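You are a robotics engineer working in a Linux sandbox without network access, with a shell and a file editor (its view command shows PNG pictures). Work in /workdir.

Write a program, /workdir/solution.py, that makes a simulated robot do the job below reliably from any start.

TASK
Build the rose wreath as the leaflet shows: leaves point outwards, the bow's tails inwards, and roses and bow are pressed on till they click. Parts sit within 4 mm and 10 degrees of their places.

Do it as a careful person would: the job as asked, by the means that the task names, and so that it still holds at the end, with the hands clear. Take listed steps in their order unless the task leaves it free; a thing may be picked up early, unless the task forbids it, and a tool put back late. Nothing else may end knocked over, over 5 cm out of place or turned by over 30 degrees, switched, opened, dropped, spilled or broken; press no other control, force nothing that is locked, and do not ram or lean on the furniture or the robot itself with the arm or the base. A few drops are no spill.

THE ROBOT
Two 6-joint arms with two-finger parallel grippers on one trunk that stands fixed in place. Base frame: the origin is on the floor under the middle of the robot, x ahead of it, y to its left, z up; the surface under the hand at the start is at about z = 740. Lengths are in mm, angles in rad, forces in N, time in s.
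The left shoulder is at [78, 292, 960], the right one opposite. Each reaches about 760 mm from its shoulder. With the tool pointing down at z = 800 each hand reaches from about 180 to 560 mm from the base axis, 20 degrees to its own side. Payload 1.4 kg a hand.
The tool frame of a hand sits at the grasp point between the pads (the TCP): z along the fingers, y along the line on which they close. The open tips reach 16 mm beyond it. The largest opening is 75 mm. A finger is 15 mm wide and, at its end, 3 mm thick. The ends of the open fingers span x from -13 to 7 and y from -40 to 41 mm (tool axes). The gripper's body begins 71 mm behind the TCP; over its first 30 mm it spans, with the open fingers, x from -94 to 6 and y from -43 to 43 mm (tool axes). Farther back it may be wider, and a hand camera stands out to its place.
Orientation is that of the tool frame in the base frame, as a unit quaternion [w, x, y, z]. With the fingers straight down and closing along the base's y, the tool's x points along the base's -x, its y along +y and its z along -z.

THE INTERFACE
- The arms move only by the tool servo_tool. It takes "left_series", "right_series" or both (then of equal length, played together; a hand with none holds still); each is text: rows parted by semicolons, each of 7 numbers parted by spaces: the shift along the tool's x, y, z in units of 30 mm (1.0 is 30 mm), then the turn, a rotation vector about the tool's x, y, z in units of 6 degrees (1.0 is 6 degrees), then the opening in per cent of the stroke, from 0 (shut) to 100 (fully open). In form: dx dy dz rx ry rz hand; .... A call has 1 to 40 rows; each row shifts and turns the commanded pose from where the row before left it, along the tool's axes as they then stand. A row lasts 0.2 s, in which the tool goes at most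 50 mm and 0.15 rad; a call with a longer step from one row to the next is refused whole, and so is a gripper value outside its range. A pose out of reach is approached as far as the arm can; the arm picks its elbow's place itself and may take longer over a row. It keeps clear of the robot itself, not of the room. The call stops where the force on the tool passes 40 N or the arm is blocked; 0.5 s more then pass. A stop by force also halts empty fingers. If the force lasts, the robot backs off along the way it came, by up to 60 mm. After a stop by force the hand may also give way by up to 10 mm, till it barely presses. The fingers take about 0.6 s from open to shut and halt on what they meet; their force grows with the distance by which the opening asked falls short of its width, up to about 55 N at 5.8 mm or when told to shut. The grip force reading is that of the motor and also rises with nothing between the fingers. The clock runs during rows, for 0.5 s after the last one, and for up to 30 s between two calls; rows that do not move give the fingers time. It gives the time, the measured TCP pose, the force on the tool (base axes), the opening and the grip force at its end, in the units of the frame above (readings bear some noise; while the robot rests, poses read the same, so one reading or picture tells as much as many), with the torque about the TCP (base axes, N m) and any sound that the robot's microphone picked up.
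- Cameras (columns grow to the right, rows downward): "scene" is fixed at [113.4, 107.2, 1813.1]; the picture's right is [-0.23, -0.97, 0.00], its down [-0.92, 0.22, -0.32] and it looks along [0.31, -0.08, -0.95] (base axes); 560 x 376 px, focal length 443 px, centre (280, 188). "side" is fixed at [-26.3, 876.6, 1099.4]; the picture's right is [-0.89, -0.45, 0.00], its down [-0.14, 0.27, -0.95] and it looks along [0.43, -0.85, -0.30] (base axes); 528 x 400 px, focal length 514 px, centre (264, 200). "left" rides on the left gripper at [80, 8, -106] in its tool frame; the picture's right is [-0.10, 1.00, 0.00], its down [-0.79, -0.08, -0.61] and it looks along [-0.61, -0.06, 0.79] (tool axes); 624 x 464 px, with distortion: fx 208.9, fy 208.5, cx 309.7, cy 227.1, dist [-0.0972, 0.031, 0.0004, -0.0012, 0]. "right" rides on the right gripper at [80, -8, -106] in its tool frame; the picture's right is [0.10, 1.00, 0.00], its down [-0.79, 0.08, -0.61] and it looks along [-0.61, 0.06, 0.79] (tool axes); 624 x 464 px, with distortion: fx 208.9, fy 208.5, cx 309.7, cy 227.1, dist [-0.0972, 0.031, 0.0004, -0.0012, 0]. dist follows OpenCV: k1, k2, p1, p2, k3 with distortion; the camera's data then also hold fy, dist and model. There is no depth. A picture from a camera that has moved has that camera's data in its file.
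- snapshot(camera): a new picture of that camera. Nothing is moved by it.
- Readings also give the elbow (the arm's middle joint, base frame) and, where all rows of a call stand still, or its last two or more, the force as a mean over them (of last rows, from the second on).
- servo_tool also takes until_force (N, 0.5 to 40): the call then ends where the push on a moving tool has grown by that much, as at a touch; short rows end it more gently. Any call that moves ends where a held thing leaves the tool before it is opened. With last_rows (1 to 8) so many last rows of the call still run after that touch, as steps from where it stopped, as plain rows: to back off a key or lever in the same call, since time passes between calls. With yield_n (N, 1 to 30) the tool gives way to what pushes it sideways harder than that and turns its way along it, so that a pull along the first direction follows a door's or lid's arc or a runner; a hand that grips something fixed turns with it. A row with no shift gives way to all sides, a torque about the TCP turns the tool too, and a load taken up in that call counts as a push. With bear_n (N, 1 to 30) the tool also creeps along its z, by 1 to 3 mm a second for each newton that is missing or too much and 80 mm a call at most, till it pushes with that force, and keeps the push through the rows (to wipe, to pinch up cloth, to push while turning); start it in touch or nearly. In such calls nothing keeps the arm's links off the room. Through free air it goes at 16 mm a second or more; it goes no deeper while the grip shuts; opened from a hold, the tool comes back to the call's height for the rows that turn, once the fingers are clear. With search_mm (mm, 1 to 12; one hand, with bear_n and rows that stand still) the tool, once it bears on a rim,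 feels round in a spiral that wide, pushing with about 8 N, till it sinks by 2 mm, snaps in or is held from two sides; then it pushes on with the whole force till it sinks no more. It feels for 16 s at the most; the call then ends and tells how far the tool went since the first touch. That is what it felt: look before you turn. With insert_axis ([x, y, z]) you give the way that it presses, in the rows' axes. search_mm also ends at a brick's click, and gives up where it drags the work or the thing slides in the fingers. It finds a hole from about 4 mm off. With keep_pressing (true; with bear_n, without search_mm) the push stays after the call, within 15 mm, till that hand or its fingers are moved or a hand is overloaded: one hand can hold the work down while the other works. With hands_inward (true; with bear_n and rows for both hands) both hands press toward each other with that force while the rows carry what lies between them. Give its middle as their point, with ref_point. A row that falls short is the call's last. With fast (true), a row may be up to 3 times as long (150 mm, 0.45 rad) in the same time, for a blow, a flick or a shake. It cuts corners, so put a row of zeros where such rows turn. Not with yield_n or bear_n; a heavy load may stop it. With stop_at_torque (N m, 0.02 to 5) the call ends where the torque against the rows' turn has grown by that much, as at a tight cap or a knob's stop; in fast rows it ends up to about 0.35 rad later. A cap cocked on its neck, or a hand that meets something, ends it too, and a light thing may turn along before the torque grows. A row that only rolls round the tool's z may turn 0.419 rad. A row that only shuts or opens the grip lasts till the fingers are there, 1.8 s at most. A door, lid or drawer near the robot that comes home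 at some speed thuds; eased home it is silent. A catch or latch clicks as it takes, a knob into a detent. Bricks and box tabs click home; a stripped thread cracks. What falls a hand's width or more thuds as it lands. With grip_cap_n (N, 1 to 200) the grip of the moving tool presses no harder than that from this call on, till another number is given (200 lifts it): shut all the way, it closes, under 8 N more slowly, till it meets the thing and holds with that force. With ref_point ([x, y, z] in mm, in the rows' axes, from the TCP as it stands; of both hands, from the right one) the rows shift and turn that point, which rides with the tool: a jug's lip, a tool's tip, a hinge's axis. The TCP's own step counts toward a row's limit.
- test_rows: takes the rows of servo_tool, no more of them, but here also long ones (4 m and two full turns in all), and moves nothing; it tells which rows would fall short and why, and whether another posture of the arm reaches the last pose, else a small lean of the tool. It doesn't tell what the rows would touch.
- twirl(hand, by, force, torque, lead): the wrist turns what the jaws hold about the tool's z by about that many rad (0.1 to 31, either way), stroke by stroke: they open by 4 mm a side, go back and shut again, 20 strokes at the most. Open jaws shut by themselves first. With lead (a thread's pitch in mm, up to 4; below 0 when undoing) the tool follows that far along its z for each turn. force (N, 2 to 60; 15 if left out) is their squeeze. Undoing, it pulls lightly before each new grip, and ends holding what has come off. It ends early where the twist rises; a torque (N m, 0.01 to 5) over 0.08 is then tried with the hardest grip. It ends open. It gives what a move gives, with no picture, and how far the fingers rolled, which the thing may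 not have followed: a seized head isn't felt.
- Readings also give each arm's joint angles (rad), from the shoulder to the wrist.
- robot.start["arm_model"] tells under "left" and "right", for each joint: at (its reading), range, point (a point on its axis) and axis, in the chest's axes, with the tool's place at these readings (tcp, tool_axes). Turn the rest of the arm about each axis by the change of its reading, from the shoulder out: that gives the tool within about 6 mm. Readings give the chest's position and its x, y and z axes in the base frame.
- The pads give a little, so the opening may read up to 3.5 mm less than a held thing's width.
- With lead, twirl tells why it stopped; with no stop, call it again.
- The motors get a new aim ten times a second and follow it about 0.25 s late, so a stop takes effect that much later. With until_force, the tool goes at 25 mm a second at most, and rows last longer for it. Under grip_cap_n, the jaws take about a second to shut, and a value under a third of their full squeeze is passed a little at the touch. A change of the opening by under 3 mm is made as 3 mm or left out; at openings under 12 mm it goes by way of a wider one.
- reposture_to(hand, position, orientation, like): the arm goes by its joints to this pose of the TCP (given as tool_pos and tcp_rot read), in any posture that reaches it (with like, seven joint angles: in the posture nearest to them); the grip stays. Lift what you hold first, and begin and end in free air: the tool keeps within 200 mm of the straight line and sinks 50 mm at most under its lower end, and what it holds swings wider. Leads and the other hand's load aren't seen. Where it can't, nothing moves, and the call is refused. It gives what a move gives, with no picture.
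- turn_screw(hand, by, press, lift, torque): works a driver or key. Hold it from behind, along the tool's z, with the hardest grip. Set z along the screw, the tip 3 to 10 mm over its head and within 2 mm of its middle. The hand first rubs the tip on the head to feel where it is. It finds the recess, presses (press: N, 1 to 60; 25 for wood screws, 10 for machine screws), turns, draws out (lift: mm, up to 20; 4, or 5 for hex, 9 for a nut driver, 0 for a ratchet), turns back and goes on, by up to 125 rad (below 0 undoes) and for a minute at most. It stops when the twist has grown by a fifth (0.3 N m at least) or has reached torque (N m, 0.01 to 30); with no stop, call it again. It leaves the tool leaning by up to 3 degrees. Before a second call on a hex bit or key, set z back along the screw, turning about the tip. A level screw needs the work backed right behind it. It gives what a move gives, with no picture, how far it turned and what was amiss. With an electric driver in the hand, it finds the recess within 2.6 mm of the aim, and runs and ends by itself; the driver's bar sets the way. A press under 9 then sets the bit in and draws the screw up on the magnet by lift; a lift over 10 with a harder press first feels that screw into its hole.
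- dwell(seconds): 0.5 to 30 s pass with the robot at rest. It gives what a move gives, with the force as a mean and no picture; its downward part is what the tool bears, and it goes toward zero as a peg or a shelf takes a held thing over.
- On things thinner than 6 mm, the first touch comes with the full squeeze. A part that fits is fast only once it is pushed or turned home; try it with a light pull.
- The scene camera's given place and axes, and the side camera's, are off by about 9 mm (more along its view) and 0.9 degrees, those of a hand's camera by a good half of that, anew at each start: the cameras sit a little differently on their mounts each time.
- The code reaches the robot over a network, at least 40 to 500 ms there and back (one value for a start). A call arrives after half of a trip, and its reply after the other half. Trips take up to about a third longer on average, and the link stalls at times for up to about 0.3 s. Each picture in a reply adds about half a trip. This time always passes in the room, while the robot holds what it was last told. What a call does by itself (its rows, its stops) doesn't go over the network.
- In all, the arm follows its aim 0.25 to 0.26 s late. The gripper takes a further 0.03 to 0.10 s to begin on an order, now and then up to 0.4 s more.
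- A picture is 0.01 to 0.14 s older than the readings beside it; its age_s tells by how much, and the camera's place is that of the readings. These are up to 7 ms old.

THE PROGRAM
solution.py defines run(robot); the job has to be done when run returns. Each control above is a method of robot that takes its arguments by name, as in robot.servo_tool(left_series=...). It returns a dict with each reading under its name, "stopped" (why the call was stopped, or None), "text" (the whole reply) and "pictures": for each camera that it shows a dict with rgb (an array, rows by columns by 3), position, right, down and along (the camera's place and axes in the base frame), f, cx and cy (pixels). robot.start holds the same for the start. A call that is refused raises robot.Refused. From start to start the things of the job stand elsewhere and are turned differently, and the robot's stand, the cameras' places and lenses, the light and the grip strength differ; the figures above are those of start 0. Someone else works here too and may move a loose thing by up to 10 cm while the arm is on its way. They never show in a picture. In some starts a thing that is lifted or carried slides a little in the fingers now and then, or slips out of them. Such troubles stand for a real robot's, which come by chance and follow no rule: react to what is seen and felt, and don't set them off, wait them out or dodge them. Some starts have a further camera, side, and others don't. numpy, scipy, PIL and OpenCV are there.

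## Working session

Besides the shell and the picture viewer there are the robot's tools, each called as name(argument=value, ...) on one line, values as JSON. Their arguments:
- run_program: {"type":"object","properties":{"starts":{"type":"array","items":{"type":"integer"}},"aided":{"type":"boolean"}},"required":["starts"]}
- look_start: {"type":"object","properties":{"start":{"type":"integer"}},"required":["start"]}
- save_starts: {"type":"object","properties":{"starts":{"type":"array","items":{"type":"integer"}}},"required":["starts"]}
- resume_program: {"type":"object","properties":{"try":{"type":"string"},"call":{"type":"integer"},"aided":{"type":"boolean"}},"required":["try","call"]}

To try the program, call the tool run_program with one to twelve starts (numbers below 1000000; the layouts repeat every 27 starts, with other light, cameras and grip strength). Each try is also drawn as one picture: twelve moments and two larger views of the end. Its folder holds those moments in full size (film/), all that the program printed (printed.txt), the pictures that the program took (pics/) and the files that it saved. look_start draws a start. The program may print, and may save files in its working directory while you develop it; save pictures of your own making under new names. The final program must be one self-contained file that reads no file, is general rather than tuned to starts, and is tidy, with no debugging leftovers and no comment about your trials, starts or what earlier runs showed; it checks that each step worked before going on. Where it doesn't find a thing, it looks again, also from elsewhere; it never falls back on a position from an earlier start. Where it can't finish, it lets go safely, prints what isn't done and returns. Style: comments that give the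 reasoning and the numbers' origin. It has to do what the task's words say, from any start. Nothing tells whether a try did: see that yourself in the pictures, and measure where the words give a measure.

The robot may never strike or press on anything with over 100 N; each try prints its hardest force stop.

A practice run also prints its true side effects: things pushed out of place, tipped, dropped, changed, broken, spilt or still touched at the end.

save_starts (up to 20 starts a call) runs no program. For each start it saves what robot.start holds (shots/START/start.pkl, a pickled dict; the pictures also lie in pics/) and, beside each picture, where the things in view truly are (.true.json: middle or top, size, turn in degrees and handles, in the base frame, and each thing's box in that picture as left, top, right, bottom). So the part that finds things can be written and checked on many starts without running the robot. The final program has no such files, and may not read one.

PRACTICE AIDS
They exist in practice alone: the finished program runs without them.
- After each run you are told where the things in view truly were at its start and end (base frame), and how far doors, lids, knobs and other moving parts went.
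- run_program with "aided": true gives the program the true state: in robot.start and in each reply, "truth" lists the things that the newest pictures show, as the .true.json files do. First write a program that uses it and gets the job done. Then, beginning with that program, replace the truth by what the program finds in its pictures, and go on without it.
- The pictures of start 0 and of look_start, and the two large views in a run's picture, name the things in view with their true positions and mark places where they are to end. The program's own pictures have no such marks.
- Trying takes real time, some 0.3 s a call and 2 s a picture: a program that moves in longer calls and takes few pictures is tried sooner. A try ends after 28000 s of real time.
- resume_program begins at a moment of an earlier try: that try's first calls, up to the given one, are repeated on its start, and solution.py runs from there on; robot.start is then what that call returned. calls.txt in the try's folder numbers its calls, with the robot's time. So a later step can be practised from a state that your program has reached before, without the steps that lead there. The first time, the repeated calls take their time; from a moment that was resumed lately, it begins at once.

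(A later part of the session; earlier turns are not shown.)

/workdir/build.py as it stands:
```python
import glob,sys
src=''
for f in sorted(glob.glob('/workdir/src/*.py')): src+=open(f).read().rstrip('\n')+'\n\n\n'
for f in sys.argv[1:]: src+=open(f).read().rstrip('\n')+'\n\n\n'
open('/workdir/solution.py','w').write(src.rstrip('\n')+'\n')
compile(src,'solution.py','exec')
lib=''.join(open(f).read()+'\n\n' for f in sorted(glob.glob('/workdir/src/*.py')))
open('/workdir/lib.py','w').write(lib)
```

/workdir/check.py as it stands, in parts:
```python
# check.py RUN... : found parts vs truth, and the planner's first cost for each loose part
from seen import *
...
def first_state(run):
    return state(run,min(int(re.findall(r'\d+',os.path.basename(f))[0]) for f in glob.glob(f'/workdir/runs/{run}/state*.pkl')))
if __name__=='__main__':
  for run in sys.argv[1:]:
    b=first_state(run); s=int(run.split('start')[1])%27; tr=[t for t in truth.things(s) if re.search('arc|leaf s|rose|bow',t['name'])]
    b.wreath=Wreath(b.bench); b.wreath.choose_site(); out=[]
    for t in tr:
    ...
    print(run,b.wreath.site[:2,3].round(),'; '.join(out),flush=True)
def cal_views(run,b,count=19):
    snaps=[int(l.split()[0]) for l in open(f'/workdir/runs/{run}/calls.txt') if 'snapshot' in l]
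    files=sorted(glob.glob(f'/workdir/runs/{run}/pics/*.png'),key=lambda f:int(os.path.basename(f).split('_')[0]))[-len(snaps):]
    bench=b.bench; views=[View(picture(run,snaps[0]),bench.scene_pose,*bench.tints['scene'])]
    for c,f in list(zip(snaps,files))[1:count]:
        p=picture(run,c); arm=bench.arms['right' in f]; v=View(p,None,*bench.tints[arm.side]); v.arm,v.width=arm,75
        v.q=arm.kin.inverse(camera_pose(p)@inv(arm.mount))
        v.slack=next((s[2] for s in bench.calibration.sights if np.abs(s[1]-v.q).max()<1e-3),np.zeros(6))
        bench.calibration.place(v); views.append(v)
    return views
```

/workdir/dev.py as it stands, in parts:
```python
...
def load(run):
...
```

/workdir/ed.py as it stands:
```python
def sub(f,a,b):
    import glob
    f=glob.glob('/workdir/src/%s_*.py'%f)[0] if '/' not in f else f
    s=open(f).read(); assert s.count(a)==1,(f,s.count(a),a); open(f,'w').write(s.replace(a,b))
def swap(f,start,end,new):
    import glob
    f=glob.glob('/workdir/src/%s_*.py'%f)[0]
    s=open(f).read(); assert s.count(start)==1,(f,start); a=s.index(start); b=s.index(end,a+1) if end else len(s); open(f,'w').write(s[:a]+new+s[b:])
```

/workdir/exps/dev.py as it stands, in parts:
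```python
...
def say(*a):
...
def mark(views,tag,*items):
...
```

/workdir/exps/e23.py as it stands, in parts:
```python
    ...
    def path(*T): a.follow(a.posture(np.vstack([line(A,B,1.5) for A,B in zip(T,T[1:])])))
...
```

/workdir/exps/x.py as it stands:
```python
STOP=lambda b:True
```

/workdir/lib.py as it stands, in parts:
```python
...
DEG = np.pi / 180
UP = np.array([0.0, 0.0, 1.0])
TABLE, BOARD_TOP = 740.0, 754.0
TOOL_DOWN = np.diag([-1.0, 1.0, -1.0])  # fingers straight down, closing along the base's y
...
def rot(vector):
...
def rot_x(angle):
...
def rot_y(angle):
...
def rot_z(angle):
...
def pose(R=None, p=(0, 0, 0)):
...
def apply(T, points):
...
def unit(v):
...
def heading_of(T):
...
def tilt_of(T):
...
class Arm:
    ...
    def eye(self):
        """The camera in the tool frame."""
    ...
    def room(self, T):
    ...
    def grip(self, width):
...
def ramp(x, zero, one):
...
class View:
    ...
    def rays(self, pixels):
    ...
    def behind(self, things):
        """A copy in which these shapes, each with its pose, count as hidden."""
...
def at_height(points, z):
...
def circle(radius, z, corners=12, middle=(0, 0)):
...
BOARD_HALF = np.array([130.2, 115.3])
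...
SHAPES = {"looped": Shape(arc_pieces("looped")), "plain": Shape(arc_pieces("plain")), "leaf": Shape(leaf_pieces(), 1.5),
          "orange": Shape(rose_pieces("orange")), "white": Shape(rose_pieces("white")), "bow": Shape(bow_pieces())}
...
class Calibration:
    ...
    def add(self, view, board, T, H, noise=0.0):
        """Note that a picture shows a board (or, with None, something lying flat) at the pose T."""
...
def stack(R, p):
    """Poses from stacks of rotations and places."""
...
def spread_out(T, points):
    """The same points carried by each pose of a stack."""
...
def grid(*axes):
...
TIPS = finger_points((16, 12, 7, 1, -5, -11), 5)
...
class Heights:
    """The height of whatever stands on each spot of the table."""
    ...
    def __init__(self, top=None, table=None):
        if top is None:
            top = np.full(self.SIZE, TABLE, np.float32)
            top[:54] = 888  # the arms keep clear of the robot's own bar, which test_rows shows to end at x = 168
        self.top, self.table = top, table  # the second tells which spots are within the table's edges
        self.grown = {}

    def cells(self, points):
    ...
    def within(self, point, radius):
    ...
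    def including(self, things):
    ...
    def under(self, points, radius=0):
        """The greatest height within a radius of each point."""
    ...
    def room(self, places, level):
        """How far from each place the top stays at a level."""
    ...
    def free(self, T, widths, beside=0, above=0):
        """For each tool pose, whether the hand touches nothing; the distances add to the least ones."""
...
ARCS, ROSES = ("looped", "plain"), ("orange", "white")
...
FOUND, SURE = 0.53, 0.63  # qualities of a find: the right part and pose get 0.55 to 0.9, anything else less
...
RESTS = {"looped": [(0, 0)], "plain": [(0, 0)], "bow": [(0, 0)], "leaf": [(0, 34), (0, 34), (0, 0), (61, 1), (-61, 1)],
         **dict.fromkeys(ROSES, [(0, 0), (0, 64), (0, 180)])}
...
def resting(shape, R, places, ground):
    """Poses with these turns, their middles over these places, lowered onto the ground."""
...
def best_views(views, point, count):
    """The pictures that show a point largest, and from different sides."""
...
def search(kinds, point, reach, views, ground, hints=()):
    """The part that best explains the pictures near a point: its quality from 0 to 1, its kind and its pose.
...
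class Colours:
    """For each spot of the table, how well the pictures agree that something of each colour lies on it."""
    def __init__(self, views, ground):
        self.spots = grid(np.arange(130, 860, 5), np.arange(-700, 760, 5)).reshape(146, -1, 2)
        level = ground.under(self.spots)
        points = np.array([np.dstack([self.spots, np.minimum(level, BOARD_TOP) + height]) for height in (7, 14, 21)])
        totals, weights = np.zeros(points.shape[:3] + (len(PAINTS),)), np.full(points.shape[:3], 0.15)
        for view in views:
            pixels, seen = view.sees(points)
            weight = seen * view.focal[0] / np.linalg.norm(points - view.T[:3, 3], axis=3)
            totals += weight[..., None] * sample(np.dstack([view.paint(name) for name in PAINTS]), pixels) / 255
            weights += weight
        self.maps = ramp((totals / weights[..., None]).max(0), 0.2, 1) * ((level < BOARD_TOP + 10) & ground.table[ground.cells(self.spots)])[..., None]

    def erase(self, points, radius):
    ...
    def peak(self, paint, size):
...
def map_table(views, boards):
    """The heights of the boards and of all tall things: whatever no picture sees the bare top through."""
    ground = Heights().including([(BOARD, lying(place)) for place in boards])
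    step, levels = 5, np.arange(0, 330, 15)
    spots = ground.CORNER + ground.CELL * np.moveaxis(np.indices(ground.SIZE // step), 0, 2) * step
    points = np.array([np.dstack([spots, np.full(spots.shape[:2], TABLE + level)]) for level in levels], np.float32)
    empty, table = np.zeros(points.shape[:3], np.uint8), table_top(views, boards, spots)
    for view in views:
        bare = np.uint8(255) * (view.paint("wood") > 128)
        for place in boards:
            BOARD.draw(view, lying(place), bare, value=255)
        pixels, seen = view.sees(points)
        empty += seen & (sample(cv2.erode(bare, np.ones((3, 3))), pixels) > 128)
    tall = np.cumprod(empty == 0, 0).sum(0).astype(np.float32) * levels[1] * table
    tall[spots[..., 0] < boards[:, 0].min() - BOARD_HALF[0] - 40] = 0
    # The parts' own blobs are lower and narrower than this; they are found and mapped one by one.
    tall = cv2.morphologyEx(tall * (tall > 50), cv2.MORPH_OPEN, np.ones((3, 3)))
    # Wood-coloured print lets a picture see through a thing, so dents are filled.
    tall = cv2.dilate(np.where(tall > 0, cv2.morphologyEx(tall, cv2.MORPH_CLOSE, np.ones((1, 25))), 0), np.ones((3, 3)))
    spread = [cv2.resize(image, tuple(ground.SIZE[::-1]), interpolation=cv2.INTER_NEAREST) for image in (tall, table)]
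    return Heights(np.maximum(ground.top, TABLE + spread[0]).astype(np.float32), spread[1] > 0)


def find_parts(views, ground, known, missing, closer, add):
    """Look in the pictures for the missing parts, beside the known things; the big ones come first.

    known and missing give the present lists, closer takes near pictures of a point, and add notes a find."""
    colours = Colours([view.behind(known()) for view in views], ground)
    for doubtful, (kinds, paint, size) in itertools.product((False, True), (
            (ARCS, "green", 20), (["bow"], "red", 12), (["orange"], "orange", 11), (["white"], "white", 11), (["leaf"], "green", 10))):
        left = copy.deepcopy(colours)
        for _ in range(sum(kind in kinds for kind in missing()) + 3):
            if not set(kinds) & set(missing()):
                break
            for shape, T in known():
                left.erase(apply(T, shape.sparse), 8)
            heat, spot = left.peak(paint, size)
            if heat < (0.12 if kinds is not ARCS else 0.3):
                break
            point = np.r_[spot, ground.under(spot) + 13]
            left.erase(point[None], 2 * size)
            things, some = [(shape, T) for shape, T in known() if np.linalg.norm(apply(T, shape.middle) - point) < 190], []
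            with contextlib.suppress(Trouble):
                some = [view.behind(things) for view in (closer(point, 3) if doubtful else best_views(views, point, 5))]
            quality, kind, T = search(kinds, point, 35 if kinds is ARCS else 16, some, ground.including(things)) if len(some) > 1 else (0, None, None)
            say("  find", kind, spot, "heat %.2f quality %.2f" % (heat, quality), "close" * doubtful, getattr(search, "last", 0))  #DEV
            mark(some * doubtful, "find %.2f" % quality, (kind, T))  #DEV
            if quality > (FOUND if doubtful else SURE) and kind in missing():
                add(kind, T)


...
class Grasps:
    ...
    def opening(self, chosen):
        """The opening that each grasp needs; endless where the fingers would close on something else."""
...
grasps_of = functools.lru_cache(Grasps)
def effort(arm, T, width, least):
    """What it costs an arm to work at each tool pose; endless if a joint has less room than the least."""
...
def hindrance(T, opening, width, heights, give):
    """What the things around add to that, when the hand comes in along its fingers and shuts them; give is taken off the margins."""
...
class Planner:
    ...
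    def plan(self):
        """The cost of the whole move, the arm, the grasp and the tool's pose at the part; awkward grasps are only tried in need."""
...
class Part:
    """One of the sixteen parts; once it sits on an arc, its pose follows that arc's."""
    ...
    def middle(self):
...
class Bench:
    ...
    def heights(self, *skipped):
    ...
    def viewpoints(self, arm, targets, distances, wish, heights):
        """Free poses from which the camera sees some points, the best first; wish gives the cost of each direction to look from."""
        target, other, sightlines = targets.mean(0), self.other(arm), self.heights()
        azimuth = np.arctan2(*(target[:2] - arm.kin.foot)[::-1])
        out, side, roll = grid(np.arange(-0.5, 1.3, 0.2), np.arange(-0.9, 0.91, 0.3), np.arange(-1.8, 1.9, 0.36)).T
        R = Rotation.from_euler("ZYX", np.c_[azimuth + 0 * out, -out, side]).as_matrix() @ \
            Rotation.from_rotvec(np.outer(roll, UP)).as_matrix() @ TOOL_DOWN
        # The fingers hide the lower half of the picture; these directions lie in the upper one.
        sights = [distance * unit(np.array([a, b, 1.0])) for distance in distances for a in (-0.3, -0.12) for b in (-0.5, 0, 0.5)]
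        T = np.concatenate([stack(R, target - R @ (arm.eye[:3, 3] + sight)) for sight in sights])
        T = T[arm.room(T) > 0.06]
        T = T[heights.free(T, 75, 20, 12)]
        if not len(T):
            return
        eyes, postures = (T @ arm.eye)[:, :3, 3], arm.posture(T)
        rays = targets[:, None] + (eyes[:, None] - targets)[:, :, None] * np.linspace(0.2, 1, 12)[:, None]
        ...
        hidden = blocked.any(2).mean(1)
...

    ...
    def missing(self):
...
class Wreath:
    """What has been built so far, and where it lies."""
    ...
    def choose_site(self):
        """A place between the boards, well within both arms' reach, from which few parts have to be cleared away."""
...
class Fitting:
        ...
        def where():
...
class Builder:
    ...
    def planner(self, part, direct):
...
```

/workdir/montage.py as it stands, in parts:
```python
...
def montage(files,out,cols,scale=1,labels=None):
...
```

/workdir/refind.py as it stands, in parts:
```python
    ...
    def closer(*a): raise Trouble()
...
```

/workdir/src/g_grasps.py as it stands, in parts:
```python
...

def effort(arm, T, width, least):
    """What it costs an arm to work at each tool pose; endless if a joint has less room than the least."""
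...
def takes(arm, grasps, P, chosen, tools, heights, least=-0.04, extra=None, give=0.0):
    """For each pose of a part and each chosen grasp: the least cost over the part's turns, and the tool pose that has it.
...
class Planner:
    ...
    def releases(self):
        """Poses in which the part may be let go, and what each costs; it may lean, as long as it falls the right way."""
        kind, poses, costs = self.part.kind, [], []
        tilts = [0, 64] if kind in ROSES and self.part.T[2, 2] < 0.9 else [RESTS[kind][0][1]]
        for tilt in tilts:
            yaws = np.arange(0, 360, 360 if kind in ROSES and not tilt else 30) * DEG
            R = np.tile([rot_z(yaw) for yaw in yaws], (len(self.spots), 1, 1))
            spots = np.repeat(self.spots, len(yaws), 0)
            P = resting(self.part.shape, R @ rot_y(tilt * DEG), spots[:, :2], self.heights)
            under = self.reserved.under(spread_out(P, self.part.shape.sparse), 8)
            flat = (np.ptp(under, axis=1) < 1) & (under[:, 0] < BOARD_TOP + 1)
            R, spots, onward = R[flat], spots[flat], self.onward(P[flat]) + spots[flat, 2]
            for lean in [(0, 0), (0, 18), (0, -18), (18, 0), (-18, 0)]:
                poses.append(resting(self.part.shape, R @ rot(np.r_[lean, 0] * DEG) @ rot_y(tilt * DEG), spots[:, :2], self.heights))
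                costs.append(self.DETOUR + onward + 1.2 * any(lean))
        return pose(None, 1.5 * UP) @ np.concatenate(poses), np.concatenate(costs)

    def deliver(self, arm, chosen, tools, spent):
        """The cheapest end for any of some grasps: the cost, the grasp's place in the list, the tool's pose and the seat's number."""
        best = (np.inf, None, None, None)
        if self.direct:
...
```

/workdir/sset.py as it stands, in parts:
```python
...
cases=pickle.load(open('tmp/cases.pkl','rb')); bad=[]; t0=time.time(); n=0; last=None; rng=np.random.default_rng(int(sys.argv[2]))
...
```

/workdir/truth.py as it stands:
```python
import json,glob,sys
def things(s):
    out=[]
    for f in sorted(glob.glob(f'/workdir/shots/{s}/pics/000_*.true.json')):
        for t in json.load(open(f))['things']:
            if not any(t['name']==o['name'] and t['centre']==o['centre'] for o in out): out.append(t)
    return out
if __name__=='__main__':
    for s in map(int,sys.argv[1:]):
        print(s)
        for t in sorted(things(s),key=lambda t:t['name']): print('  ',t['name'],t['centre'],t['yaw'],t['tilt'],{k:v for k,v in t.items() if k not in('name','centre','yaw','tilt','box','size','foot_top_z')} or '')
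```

```bash
cd /workdir && export OMP_NUM_THREADS=1 && cat > tmp/e.py <<'EOF'
from ed import *
swap('fa','    colours = Colours([view.behind',None,'''    colours, doubts = Colours([view.behind(known()) for view in views], ground), []

    def identify(kinds, point, pictures, least):
        things = [(shape, T) for shape, T in known() if np.linalg.norm(apply(T, shape.middle) - point) < 190]
        if len(pictures) < 2:
            return FOUND / 2
        pictures = [view.behind(things) for view in pictures]
        quality, kind, T = search(kinds, point, 35 if kinds is ARCS else 16, pictures, ground.including(things))
        say("  find", kind, point[:2], "heat %.2f quality %.2f" % (heat, quality), "close" * (least == FOUND), getattr(search, "last", 0))  #DEV
        mark(pictures * (least == FOUND), "find %.2f" % quality, (kind, T))  #DEV
        if quality > least and kind in missing():
            add(kind, T)
        return quality

    for kinds, paint, size in ((ARCS, "green", 20), (["bow"], "red", 12), (["orange"], "orange", 11), (["white"], "white", 11), (["leaf"], "green", 10)):
        left = copy.deepcopy(colours)
        for _ in range(sum(kind in kinds for kind in missing()) + 5):
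            for shape, T in known():
                left.erase(apply(T, shape.sparse), 8)
            heat, spot = left.peak(paint, size)
            if heat < (0.12 if kinds is not ARCS else 0.3) or not set(kinds) & set(missing()):
                break
            point = np.r_[spot, ground.under(spot) + 13]
            left.erase(point[None], 2 * size)
            doubts.append((identify(kinds, point, best_views(views, point, 5), SURE) + 0.3 * heat, kinds, point))
    for promise, kinds, point in sorted(doubts, key=lambda doubt: -doubt[0] - (doubt[1] is ARCS)):
        explained = any(np.linalg.norm(apply(T, shape.sparse)[:, :2] - point[:2], axis=1).min() < 8 for shape, T in known())
        if promise > 0.32 and not explained and set(kinds) & set(missing()):
            with contextlib.suppress(Trouble):
                identify(kinds, point, closer(point, 3), FOUND)
''')
sub('fa','''            weight = seen * view.focal[0] / np.linalg.norm(points - view.T[:3, 3], axis=3)
''','''            rays = points - view.T[:3, 3]
            seen &= ground.table[ground.cells(points + rays * (TABLE - 15 - points[..., 2:]) / rays[..., 2:])]  # the floor's colours mislead
            weight = seen * view.focal[0] / np.linalg.norm(rays, axis=3)
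''')
sub('fa','''    spread = [cv2.resize''','''    # The parts lie within 130 mm of the boards, and may be moved by 100 more; what lies farther off is not touched.
    reach = np.ptp(boards[:, :2], axis=0) / 2 + BOARD_HALF + 230
    table &= (np.abs(spots - boards[:, :2].mean(0)) < reach).all(2)
    spread = [cv2.resize''')
sub('f','# the second tells which spots are within the table\'s edges','# the second tells which spots belong to the work space on the table')
EOF
python3 -c "import sys; sys.path.insert(0,'.'); exec(open('tmp/e.py').read())" && python3 build.py exps/dev.py exps/x.py && (python3 refind.py 049_start8 049_start10 049_start2 > tmp/c1.txt & python3 refind.py 049_start4 049_start6 049_start7 > tmp/c2.txt; wait); cat tmp/c1.txt tmp/c2.txt
```

```text
049_start8 14 [('leaf ', [468.0, -549.0], 34), ('wreat', [546.0, -209.0], 63)] 
    white [ 550. -220.] 0.30 0.52 | white [ 630. -165.] 0.22 0.23 | white [640. 155.] 0.20 0.21 | white [ 630. -120.] 0.20 0.19 | white [640. 115.] 0.19 0.23 | white [630. -50.] 0.18 0.39 | leaf [ 530. -215.] 0.52 0.34 | leaf [ 460. -555.] 0.26 0.47 | leaf [550. 235.] 0.18 0.10 | leaf [495. 190.] 0.17 0.10
049_start10 11 [('leaf ', [578.0, -121.0], 34), ('leaf ', [227.0, -258.0], 62), ('wreat', [572.0, -275.0], 0), ('wreat', [381.0, -71.0], 0), ('wreat', [483.0, -63.0], 0)] 
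    white [380. -80.] 0.54 0.59 | white [485. -70.] 0.54 0.56 | white [ 575. -285.] 0.46 0.55 | white [215. 660.] 0.19 0.20 | white [645. 295.] 0.18 0.26 | white [640. -35.] 0.17 0.33 | white [640.  70.] 0.16 0.23 | white [640.   5.] 0.16 0.28 | leaf [ 580. -125.] 0.37 0.62 | leaf [505. 375.] 0.29 0.13 | leaf [510. 335.] 0.17 0.02 | leaf [445. 345.] 0.16 0.00 | leaf [ 210. -255.] 0.15 0.57
049_start2 16 [] 
    
049_start4 15 [('wreat', [497.0, -221.0], 0)] 
    white [ 495. -225.] 0.76 0.61 | white [780. 100.] 0.26 0.30 | white [780. -15.] 0.26 0.24 | white [ 780. -100.] 0.25 0.32 | white [ 780. -185.] 0.25 0.23 | white [780.  30.] 0.25 0.24 | leaf [665. 435.] 0.33 0.32
049_start6 14 [('leaf ', [672.0, -19.0], 34), ('wreat', [521.0, -243.0], 0)] 
    white [ 520. -250.] 0.66 0.57 | white [280. 705.] 0.28 0.14 | white [ 535. -270.] 0.23 0.56 | white [735.  15.] 0.21 0.25 | white [375. 710.] 0.20 0.24 | white [280. 520.] 0.19 0.13 | leaf [675. -30.] 0.48 0.59 | leaf [610. 155.] 0.16 0.10 | leaf [350. 210.] 0.12 0.02
049_start7 16 [] 
    
```

```bash
cd /workdir && export OMP_NUM_THREADS=1 && python3 - <<'EOF'
s=open('check.py').read()
i=s.index("def cal_views"); body=s[i:]; s=s[:i]
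s=s.replace("if __name__=='__main__':",body+'''def remapped(run):
    b=first_state(run)
    if run<'050':
        b.bench.ground=map_table(cal_views(run,b,19 if run>'049' else 17),b.bench.calibration.boards)
        for arm in b.bench.arms:
            under=b.bench.ground.within(arm.parking[:3,3],200); b.bench.ground.top[under]=np.minimum(b.bench.ground.top,np.maximum(Heights().top,arm.parking[2,3]-60))[under]
    b.wreath=Wreath(b.bench); b.wreath.choose_site(); return b
if __name__=='__main__':''').replace("b=first_state(run); s=int","b=remapped(run); s=int").replace("    b.wreath=Wreath(b.bench); b.wreath.choose_site(); out=[]","    out=[]")
open('check.py','w').write(s)
EOF
(python3 check.py 049_start8 049_start10 049_start2 > tmp/c1.txt & python3 check.py 049_start4 049_start6 049_start7 > tmp/c2.txt; wait); cat tmp/c1.txt tmp/c2.txt; sed -n '/^class Kinematics/,$p' src/a_base.py
```

```text
049_start8 [427. -28.] MISSED wreath rose [546.0, -209.0, 760.0] T63; plain(412,208)T0=6.9 g1/1.1 r0.21; bow(225,186)T9=7.5 g0/0.8 r0.71; white(589,-402)T173=7.2 g0/0.2 r0.44; leaf(462,-554)T33=6.2 g0/2.2 r0.03
049_start10 [393.  91.] MISSED leaf sprig [218.0, -169.0, 750.0] T62; MISSED leaf sprig [227.0, -258.0, 750.0] T62; leaf(423,-215)T3=12.0 g0/0.0 r0.57
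049_start2 [504. 106.] MISSED leaf sprig [531.0, -84.0, 750.0] T62; leaf(533,-205)T2=6.0 g0/0.1 r0.55; leaf(379,-419)T34=6.0 g0/0.2 r0.66
049_start4 [516.  53.] plain(654,365)T29=inf; orange(716,-443)T177=8.6 g1/1.1 r0.20; leaf(570,-313)T2=10.8 g0/0.1 r0.45; leaf(511,-493)T31=10.8 g0/0.2 r0.26; leaf(484,45)T33=11.2 g0/0.2 r0.50; leaf(734,-132)T36=inf
049_start6 [504.  73.] leaf(525,-166)T2=5.6 g0/0.1 r0.53; leaf(492,-25)T34=9.4 g1/2.1 r0.45; leaf(403,-369)T34=5.6 g0/0.1 r0.70; leaf(671,-28)T33=16.7 g1/4.1 r0.14
049_start7 [515.  64.] leaf(541,-220)T2=5.8 g0/0.1 r0.53; leaf(377,-49)T33=6.0 g0/0.2 r0.37; leaf(324,-331)T33=5.8 g0/0.1 r0.35; leaf(644,-111)T33=11.4 g0/2.6 r0.17; leaf(637,-190)T33=inf
class Kinematics:
    """One arm: a yaw joint, three parallel pitch joints, a sideways wrist joint and a roll."""

    JOINTS = [0, 1, 3, 4, 5, 6]  # the third of the seven readings is always zero
    SQUARE = np.array([0, 0, 1, 1, 1, 0]) * np.pi / 2  # arm straight ahead, tool straight down

    def __init__(self, model, chest):
        self.at = np.array(model["at"])[self.JOINTS]
        self.points = np.array(model["point"])[self.JOINTS] + chest
        self.axes = unit(np.array(model["axis"])[self.JOINTS])
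        self.tool = pose(Rotation.from_matrix(np.array(model["tool_axes"]).T).as_matrix(), np.array(model["tcp"]) + chest)
        self.low, self.high = np.array(model["range"])[self.JOINTS].T
        # Restate the arm in its square posture, in which the inverse has a closed form.
        tool, self.points, axes = self.chain(self.SQUARE)
        self.at, self.axes, self.tool = self.SQUARE, np.round(axes), pose(TOOL_DOWN, tool[:3, 3])
        self.signs = self.axes.sum(1)
        self.foot = self.points[0, :2]
        wrist = np.array([self.points[5, 0], self.foot[1], self.points[4, 2]])
        self.wrist_in_tool = apply(inv(self.tool), wrist)
        plane = np.c_[self.points[1:4, 0] - self.foot[0], self.points[1:4, 2]]
        self.shoulder = plane[0]
        self.links = np.array([plane[1] - plane[0], plane[2] - plane[1], [wrist[0] - self.foot[0], wrist[2]] - plane[2]])

    def chain(self, q):
        """The tool's pose, and a point on and the direction of each joint's axis."""
        T, points, axes = np.eye(4), [], []
        for point, axis, angle in zip(self.points, self.axes, q - self.at):
            points.append(apply(T, point))
            axes.append(T[:3, :3] @ axis)
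            R = rot(axis * angle)
            T = T @ pose(R, point - R @ point)
        return T @ self.tool, np.array(points), np.array(axes)

    def forward(self, q):
        return self.chain(q)[0]

    def jacobian(self, q):
        T, points, axes = self.chain(q)
        return screws(axes, points, T[:3, 3])

    def inverse(self, T):
        """Joint angles for one pose or a stack of them; where it is too short, the arm is stretched out."""
        R, p = T[..., :3, :3], T[..., :3, 3]
        wrist = p + R @ self.wrist_in_tool
        dx, dy = wrist[..., 0] - self.foot[0], wrist[..., 1] - self.foot[1]
        azimuth = np.arctan2(dy, dx)
        c, s = np.cos(azimuth)[..., None], np.sin(azimuth)[..., None]
        M = R @ TOOL_DOWN
        row_x, row_y, row_z = c * M[..., 0, :] + s * M[..., 1, :], c * M[..., 1, :] - s * M[..., 0, :], M[..., 2, :]
        lean = -np.arcsin(np.clip(row_y[..., 2], -1, 1))
        pitch = np.arctan2(row_x[..., 2], row_z[..., 2])
        roll = np.arctan2(row_y[..., 0], row_y[..., 1])
        lengths = np.linalg.norm(self.links, axis=1)
        rests = np.arctan2(self.links[:, 0], self.links[:, 1])
        out = np.hypot(dx, dy) - lengths[2] * np.sin(rests[2] + pitch) - self.shoulder[0]
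        up = wrist[..., 2] - lengths[2] * np.cos(rests[2] + pitch) - self.shoulder[1]
        bend = np.arccos(np.clip((out ** 2 + up ** 2 - lengths[0] ** 2 - lengths[1] ** 2) / (2 * lengths[0] * lengths[1]), -1, 1))
        upper = np.arctan2(out, up) - np.arctan2(lengths[1] * np.sin(bend), lengths[0] + lengths[1] * np.cos(bend))
        first, second = upper - rests[0], bend - rests[1] + rests[0]
        return np.stack([azimuth, first, second, pitch - first - second, lean, roll], -1) * self.signs + self.at

    def margin(self, q):
        """How far the joints are from their stops, and the elbow from 0.3 rad short of stretched out; at -0.1 either is used up."""
        stretched = self.at[2] - np.arctan2(*self.links[1]) + np.arctan2(*self.links[0])
        stops = np.minimum(q - self.low, self.high - q).min(-1)
        return np.minimum(np.minimum(stops, 4 * stops - 0.18), (q[..., 2] - stretched - 0.3) / 2)

    def reaches(self, q):
        return self.margin(q).min() > -0.11
```

```bash
cd /workdir && export OMP_NUM_THREADS=1 && cat > why.py <<'EOF'
from check import *
def why(b,p):
    g=grasps_of(p.kind); H=b.bench.heights(p); out=[]
    for arm in b.bench.arms:
        T=(p.T@g.turns[:,None]@g.tools).reshape(-1,4,4).astype(np.float32); n=np.tile(np.arange(len(g.tools)),len(g.turns))
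        e=np.isfinite(effort(arm,T,g.widths[n],-0.04)); T,n=T[e],n[e]
        if not len(n): continue
        o=g.opening(n); ok=np.isfinite(o); T,n,o=T[ok],n[ok],o[ok]
        h=np.isfinite(hindrance(T,o,g.widths[n],H,0)); h2=np.isfinite(hindrance(T,o-6,g.widths[n],H,1))
        for k in np.unique(g.grip[n]):
            m=g.grip[n]==k; out.append('%s g%d %d/%d/%d %s'%(arm.side[0],k,m.sum(),(h&m).sum(),(h2&m).sum(),'%.1f'%g.costs[n[h2&m]].min() if (h2&m).any() else ''))
    return '; '.join(out)
def mapof(b,p,r=110,W=330):
    H=b.bench.heights(); xy=p.middle[:2]-(np.indices((W,W)).transpose(1,2,0)-W/2)*2*r/W
    return cv2.applyColorMap(np.clip((H.under(xy)-740)*6,0,255).astype(np.uint8),cv2.COLORMAP_TURBO)
if __name__=='__main__':
    ims=[]
    for a in sys.argv[1:]:
        run,x,y=a.split(','); b=remapped(run); p=min(b.bench.parts,key=lambda p:np.linalg.norm(p.middle[:2]-[int(x),int(y)]))
        print(a,why(b,p)); ims.append(mapof(b,p))
    montage(ims,'tmp/a.png',4)
EOF
python3 why.py 049_start4,654,365 049_start4,734,-132 049_start7,637,-190 049_start6,671,-28
```

```text
049_start4,654,365 
049_start4,734,-132 r g0 5/0/0 ; r g1 7/0/0 ; r g3 147/0/0 
049_start7,637,-190 r g0 177/0/0 ; r g1 105/0/0 ; r g3 115/0/0 
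049_start6,671,-28 l g4 114/0/0 ; r g0 75/0/0 ; r g1 57/2/4 2.1; r g3 27/0/0 ; r g4 99/0/2 4.6
```

View /workdir/tmp/a.png

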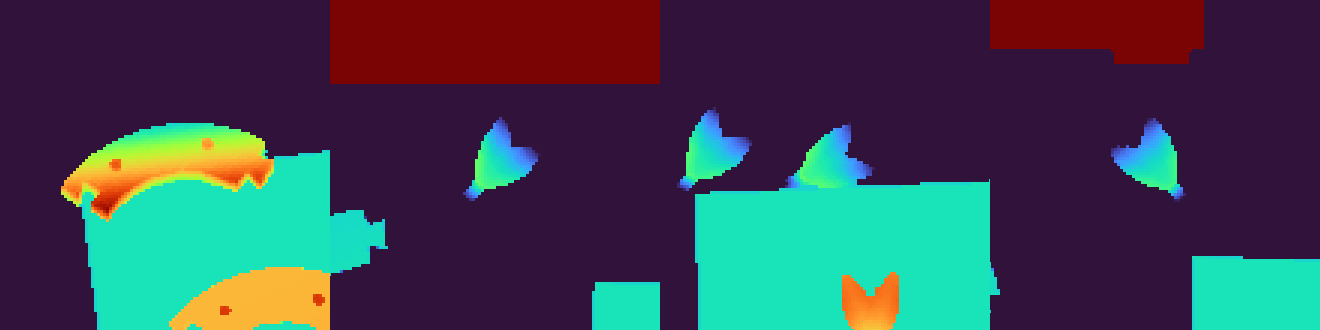

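```bash
cd /workdir && export OMP_NUM_THREADS=1
cat > side.py <<'EOF'
from why import *
def sided(run):
    b=remapped(run); added=[]
    for r,calls,k,T,q in pickle.load(open('tmp/cases.pkl','rb')):
        if r==run and k=='leaf' and abs(T[2,1])>.7 and min(np.linalg.norm(p.middle-apply(T,SHAPES[k].middle)) for p in b.bench.parts)>30: b.bench.parts.append(Part(k,T)); added.append(b.bench.parts[-1])
    return b,added
if __name__=='__main__':
  ims=[]
  for run in('049_start10','049_start2'):
    b,added=sided(run)
    for p in added:
        cost,arm,g,T=b.planner(p,True)[1].plan()
        print(run,p.middle,why(b,p),'=> %.1f'%cost,None if arm is None else (grasps_of('leaf').grip[g],grasps_of('leaf').costs[g],180-tilt_of(T)/DEG)); ims.append(mapof(b,p))
  montage(ims,'tmp/a.png',4)
EOF
python3 side.py
```

```text
049_start10 [ 214.9  -173.19  750.11] l g0 3/0/0 ; l g2 127/0/0 ; l g4 547/1/2 6.6; r g0 89/0/0 ; r g1 15/0/0 ; r g2 289/0/0 ; r g3 10/0/0 ; r g4 897/23/26 4.0 => inf None
049_start10 [ 223.24 -261.69  749.5 ] l g0 70/0/0 ; l g3 63/34/35 2.0; r g0 62/0/0 ; r g1 17/0/0 ; r g2 280/0/0 ; r g3 854/378/381 2.0; r g4 22/0/0  => 15.1 (np.int64(3), np.float64(2.05), np.float64(34.885189398855005))
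049_start2 [536.41 -80.61 749.9 ] l g0 38/0/0 ; l g1 9/0/0 ; l g2 4/0/0 ; l g3 109/71/86 2.0; r g0 4/0/0 ; r g2 183/0/0 ; r g3 361/272/329 2.0 => 11.4 (np.int64(3), np.float64(2.25), np.float64(48.835880399436206))
```

```bash
cd /workdir && export OMP_NUM_THREADS=1 && cat > tmp/e.py <<'EOF'
from ed import *
swap('g','        kind, poses, costs = self.part.kind, [], []','    def deliver(','''        kind, poses, costs = self.part.kind, [], []
        # A part that lies the wrong way up may have to be turned in two goes.
        tilts = RESTS[kind][:1] + [tilt for tilt in RESTS[kind] if self.part.T[2, 2] < 0.7 and 45 < np.hypot(*tilt) < 90]
        for tilt in tilts:
            rest, yaws = rot(np.r_[tilt, 0] * DEG), np.arange(0, 360, 30 if any(tilt) or kind not in ROSES else 360) * DEG
            R = np.tile([rot_z(yaw) for yaw in yaws], (len(self.spots), 1, 1))
            spots = np.repeat(self.spots, len(yaws), 0)
            P = resting(self.part.shape, R @ rest, spots[:, :2], self.heights)
            under = self.reserved.under(spread_out(P, self.part.shape.sparse), 8)
            flat = (np.ptp(under, axis=1) < 1) & (under[:, 0] < BOARD_TOP + 1)
            R, spots, onward = R[flat], spots[flat], self.onward(P[flat]) + spots[flat, 2]
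            leans = np.vstack([0 * UP, circle(18, 0, 4)] + [circle(34, 0, 8)] * (kind == "leaf" and len(tilts) > 1 and tilt == tilts[0]))
            for lean in leans * DEG:
                poses.append(resting(self.part.shape, R @ rot(lean) @ rest, spots[:, :2], self.heights))
                costs.append(self.DETOUR + onward + 4 * np.linalg.norm(lean))
        return pose(None, 1.5 * UP) @ np.concatenate(poses), np.concatenate(costs)

''')
s=open('src/g_grasps.py').read()
s+='''
    # ---- pushing

    def outlooks(self, moves):
        """What it will cost to take the part up after each move along the table, in which it may turn either way."""
        part, grasps, heights = self.part, self.grasps, self.heights
        R = np.array([rot_z(heading_of(part.T) + turn) @ rot(np.r_[RESTS[part.kind][0], 0] * DEG) for turn in (-0.5, 0, 0.5)])
        P = resting(part.shape, np.tile(R, (len(moves), 1, 1)), np.repeat(part.middle + moves, 3, 0)[:, :2], heights)
        costs = 3.5 + np.linalg.norm(P[:, :2, 3] - self.seats[:, -1, :2, 3].mean(0), axis=1) / 60
        plain = np.flatnonzero((grasps.costs < 0.55) & (grasps.tools[:, :3, 2] @ R[1, 2] < -0.5))
        for arm in self.arms:
            costs = np.minimum(costs, takes(arm, grasps, P, plain, grasps.tools[plain], heights, 0.05)[0].min(1))
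        costs = (costs + 1.5 * (np.ptp(heights.under(spread_out(P, part.shape.sparse)), axis=1) > 1)).reshape(-1, 3).mean(1)
        # It must not run into anything higher than what it rests on, nor come nearer to the table's edge than it is or than 50 mm.
        points = apply(part.T, part.shape.sparse)
        level = np.maximum(heights.under(points, 4), np.quantile(heights.under(points), 0.8))
        swept = points + moves[:, None, None] * np.array([0.4, 0.8, 1.2])[:, None, None]
        edge = Heights(0 * heights.top, heights.table).room(np.vstack([part.middle, part.middle + moves]), 0)
        return np.where(edge[1:] > min(edge[0], 50), costs + 40 * (heights.under(swept, 2) > level + 2).mean((1, 2)), np.inf)

    def push(self):
        """The best push with shut fingers for a part that is hard to take: its cost, the arm, the tool's first pose and its move."""
        part, heights, best = self.part, self.heights, (np.inf, None, None, None)
        alone, whole = (base.including([(part.shape, part.T)]) for base in (Heights(), heights))
        moves, runs = np.vstack([circle(length, 0, 18) for length in (30, 55)]), np.arange(0, 33, 4)
        spots = part.middle + at_height(grid(*[np.arange(-100, 101, 4)] * 2), 0)
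        tips, strokes, costs = [], [], []
        for move, outlook in zip(moves, self.outlooks(moves)):
            # The tips keep just above whatever else they pass over; what counts is how much of the part stands higher than that.
            ahead = spots[:, None] + runs[:, None] * unit(move)
            low = np.maximum(whole.under(spots, 10), heights.under(np.hstack([ahead, ahead + move]), 10).max(1)) + 2
            overlaps = alone.under(ahead, 2) - low[:, None]
            run, aside = runs[(overlaps > 2).argmax(1)], np.abs(np.cross(spots - part.middle, unit(move))[:, 2])
            cost = outlook + 2 * ramp(overlaps.max(1), 9, 2) + aside / part.shape.size + run / 40
            for i in np.argsort(np.where(overlaps.max(1) > 2, cost, np.inf))[:min(8, (overlaps.max(1) > 2).sum())]:
                tips.append([*spots[i, :2], low[i]])
                strokes.append(move + run[i] * unit(move))
                costs.append(cost[i])
        for arm in self.arms if tips else []:
            R = leaning(arm, part.middle, grid(np.arange(-0.25, 1.01, 0.25), [-0.4, 0, 0.4], np.arange(-1.6, 1.7, 0.8)))
            # The lowest corner of the fingers' end is to be at the tips' height.
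            T = stack(R, np.array(tips)[:, None] - 16 * R[:, :, 2] + np.outer(np.abs(R[:, 2, :2]) @ [7, 3], UP)).reshape(-1, 4, 4)
            stroke, shut = np.repeat(strokes, len(R), 0), np.zeros(len(T))
            total = np.repeat(costs, len(R)) + effort(arm, T, shut, -0.02)
            total += hindrance(T, np.where(np.isfinite(total), 0, np.inf), shut, whole, 0)
            for share in (0.35, 0.7, 1):
                good = np.flatnonzero(np.isfinite(total))
                later = stack(np.eye(3), share * stroke[good]) @ T[good]
                total[good[~heights.free(later, 0) | (arm.room(later) < -0.02)] if len(good) else []] = np.inf
            best = min(best, (total.min(), arm, T[total.argmin()], stroke[total.argmin()]), key=lambda each: each[0])
        return best
'''
open('src/g_grasps.py','w').write(s)
sub('g','''def effort(arm''','''def leaning(arm, point, angles):
    """Turns of a tool at a point, from how far it points outwards and sideways and how it is rolled."""
    out, side, roll = angles.T
    azimuth = np.arctan2(*(point[:2] - arm.kin.foot)[::-1])
    return (Rotation.from_euler("ZYX", np.c_[azimuth + 0 * out, -out, side]) * Rotation.from_rotvec(np.outer(roll, UP))).as_matrix() @ TOOL_DOWN


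def effort(arm''')
sub('h','''        azimuth = np.arctan2(*(target[:2] - arm.kin.foot)[::-1])
        out, side, roll = grid(np.arange(-0.5, 1.3, 0.2), np.arange(-0.9, 0.91, 0.3), np.arange(-1.8, 1.9, 0.36)).T
        R = Rotation.from_euler("ZYX", np.c_[azimuth + 0 * out, -out, side]).as_matrix() @ \\
            Rotation.from_rotvec(np.outer(roll, UP)).as_matrix() @ TOOL_DOWN
''','''        R = leaning(arm, target, grid(np.arange(-0.5, 1.3, 0.2), np.arange(-0.9, 0.91, 0.3), np.arange(-1.8, 1.9, 0.36)))
''')
sub('h','''                azimuth = np.arctan2(*(target[:2] - arm.kin.foot)[::-1])
                R = np.array([rot_z(azimuth) @ rot_y(-out - more) @ rot_x(side * arm.sign) @ rot_z(roll * arm.sign) @ TOOL_DOWN
                              for more in np.arange(0, 0.8, 0.1)])
''','''                R = leaning(arm, target, grid(out + np.arange(0, 0.8, 0.1), [side * arm.sign], [roll * arm.sign]))
''')
EOF
python3 -c "import sys; sys.path.insert(0,'.'); exec(open('tmp/e.py').read())" && python3 build.py exps/dev.py exps/x.py && cat > pushes.py <<'EOF'
from side import *
ims=[]
for a in sys.argv[1:]:
    run,x,y=a.split(','); b,_=sided(run); p=min(b.bench.parts,key=lambda p:np.linalg.norm(p.middle[:2]-[int(x),int(y)]))
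    pl=b.planner(p,True)[1]; t=time.time(); c=pl.plan()[0]; t1=time.time(); cost,arm,T,move=pl.push(); im=mapof(b,p)
    print(a,'plan %.1f (%.1fs) push %.1f (%.1fs)'%(c,t1-t,cost,time.time()-t1),*([] if arm is None else [arm.side,apply(T,[0,0,16]),move,T[:3,2],'room %.2f'%arm.room(T)]))
    if arm:
        f=lambda X:tuple(((p.middle[:2]-X[:2])*1.5+165).astype(int)[::-1].tolist())
        for X in apply(T,TIPS): cv2.circle(im,f(X),1,(255,255,255),-1)
        cv2.arrowedLine(im,f(apply(T,[0,0,16])),f(apply(T,[0,0,16])+move),(255,255,255),1)
    ims.append(im)
montage(ims,'tmp/a.png',4)
EOF
python3 pushes.py 049_start4,654,365 049_start4,734,-132 049_start7,637,-190 049_start6,671,-28 049_start6,492,-25 049_start10,215,-173 049_start10,223,-261 049_start2,536,-80
```

```text
049_start4,654,365 plan inf (0.1s) push 4.7 (1.4s) left [678.95 389.29 762.25] [-57.45 -48.21   0.  ] [ 0.48  0.05 -0.88] room 0.21
049_start4,734,-132 plan inf (0.1s) push 8.8 (0.4s) right [ 738.8  -172.51  746.45] [-11.63  65.98   0.  ] [ 0.52  0.53 -0.67] room 0.09
049_start7,637,-190 plan inf (0.1s) push 7.9 (0.9s) right [ 641.97 -230.05  746.85] [10.07 57.12  0.  ] [ 0.36  0.47 -0.81] room 0.37
049_start6,671,-28 plan 16.7 (0.3s) push 5.5 (1.0s) right [703.31 -44.68 744.18] [-66.72  24.28   0.  ] [ 0.62  0.28 -0.73] room 0.08
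049_start6,492,-25 plan 9.4 (0.4s) push 1.1 (4.1s) right [460.27 -37.27 751.23] [39.47 14.36  0.  ] [ 0.21 -0.33 -0.92] room 0.30
049_start10,215,-173 plan 16.4 (0.5s) push 2.8 (0.6s) right [ 214.9  -193.19  767.31] [ 7.29 41.36  0.  ] [-0.07  0.45 -0.89] room 0.41
049_start10,223,-261 plan 13.2 (1.0s) push 2.8 (0.5s) right [ 211.24 -237.69  765.43] [ 23.   -39.84   0.  ] [-0.24 -0.06 -0.97] room 0.67
049_start2,536,-80 plan 11.4 (0.5s) push 1.5 (2.6s) right [544.41 -92.61 756.79] [-35.5   61.49   0.  ] [ 0.22  0.1  -0.97] room 0.37
```

View /workdir/tmp/a.png

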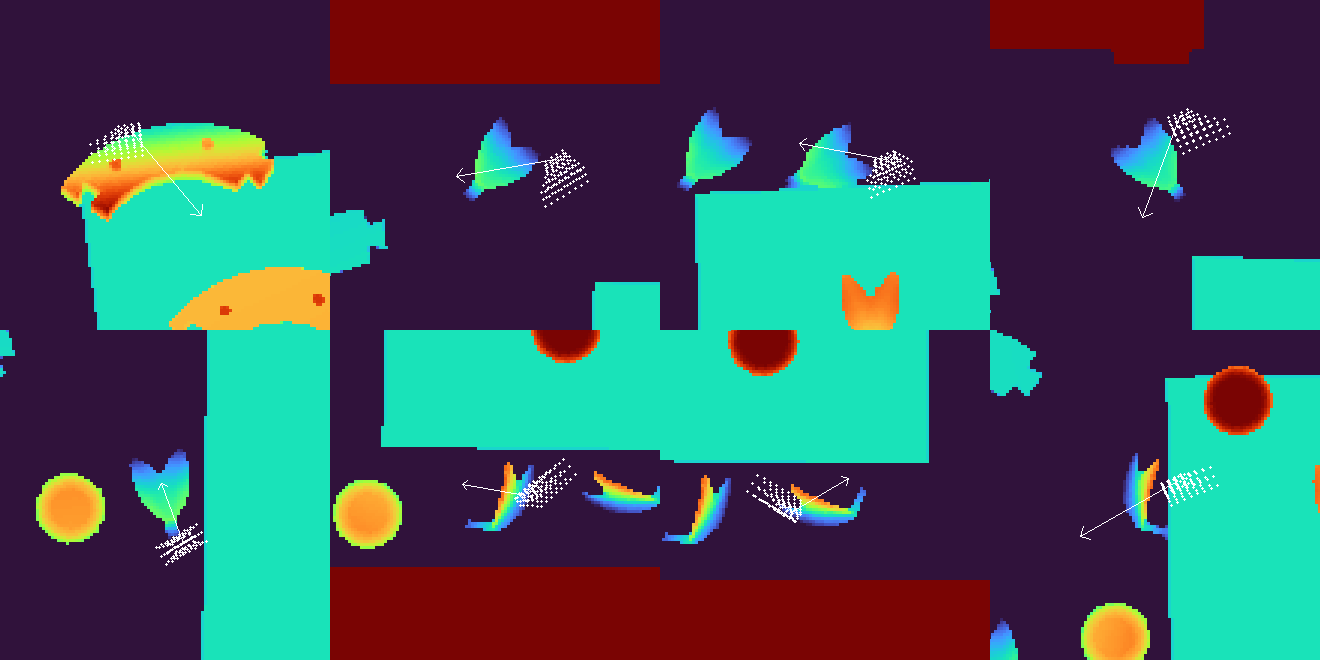

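```bash
cd /workdir && export OMP_NUM_THREADS=1 && cat > t_.py <<'EOF'
from side import *
b,_=sided('049_start4'); p=min(b.bench.parts,key=lambda p:np.linalg.norm(p.middle[:2]-[734,-132])); arm=b.bench.arms[1]
pl=b.planner(p,True)[1]; moves=np.vstack([circle(length, 0, 18) for length in (30, 55)]); print(pl.outlooks(moves).reshape(2,-1).round(1))
for tip in ([735,-132,760],[748,-145,752],[765,-150,743]):
  for out in (.5,.65,.8,.95,1.1):
    R=leaning(arm,p.middle,grid([out],[0],np.arange(-1.6,1.7,.8))); T=stack(R,np.array(tip)-16*R[:,:,2]+np.outer(np.abs(R[:, 2, :2]) @ [7, 3], UP))
    print(tip,out,arm.room(T),b.bench.heights().free(T,0))
EOF
python3 t_.py
```

```text
[[12.  10.8  8.5  7.7  7.6  7.4  7.3  7.3  7.3  7.5  7.6  7.8  7.9  8.1  8.2  8.3  8.9 11. ]
 [25.4 22.8 17.1  9.7  7.4  7.1  8.5  6.9  5.3  5.3  5.4  5.7  8.1  8.4  8.6 10.7 17.8 23.2]]
[735, -132, 760] 0.5 [-0.15 -0.15 -0.15 -0.15 -0.15] [ True False False  True  True]
[735, -132, 760] 0.65 [-0.15 -0.15 -0.15 -0.15 -0.15] [ True  True  True  True  True]
[735, -132, 760] 0.8 [ 0.14 -0.1  -0.15 -0.11  0.14] [ True  True  True  True  True]
[735, -132, 760] 0.95 [0.27 0.18 0.14 0.18 0.27] [ True  True False  True  True]
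[735, -132, 760] 1.1 [0.33 0.29 0.28 0.29 0.33] [ True False False False  True]
[748, -145, 752] 0.5 [-0.15 -0.15 -0.15 -0.15 -0.15] [False False False False False]
[748, -145, 752] 0.65 [-0.15 -0.15 -0.15 -0.15 -0.15] [False  True  True  True False]
[748, -145, 752] 0.8 [ 0.05 -0.15 -0.15 -0.15  0.07] [False  True  True  True False]
[748, -145, 752] 0.95 [0.21 0.11 0.07 0.12 0.22] [False  True False  True False]
[748, -145, 752] 1.1 [0.28 0.24 0.22 0.25 0.29] [False False False False False]
[765, -150, 743] 0.5 [-0.15 -0.15 -0.15 -0.15 -0.15] [False False False False  True]
[765, -150, 743] 0.65 [-0.15 -0.15 -0.15 -0.15 -0.15] [ True False False  True  True]
[765, -150, 743] 0.8 [-0.15 -0.15 -0.15 -0.15 -0.15] [ True  True  True  True False]
[765, -150, 743] 0.95 [ 0.09 -0.09 -0.15 -0.03  0.12] [ True False False False False]
[765, -150, 743] 1.1 [0.19 0.14 0.12 0.16 0.21] [False False False False False]
```

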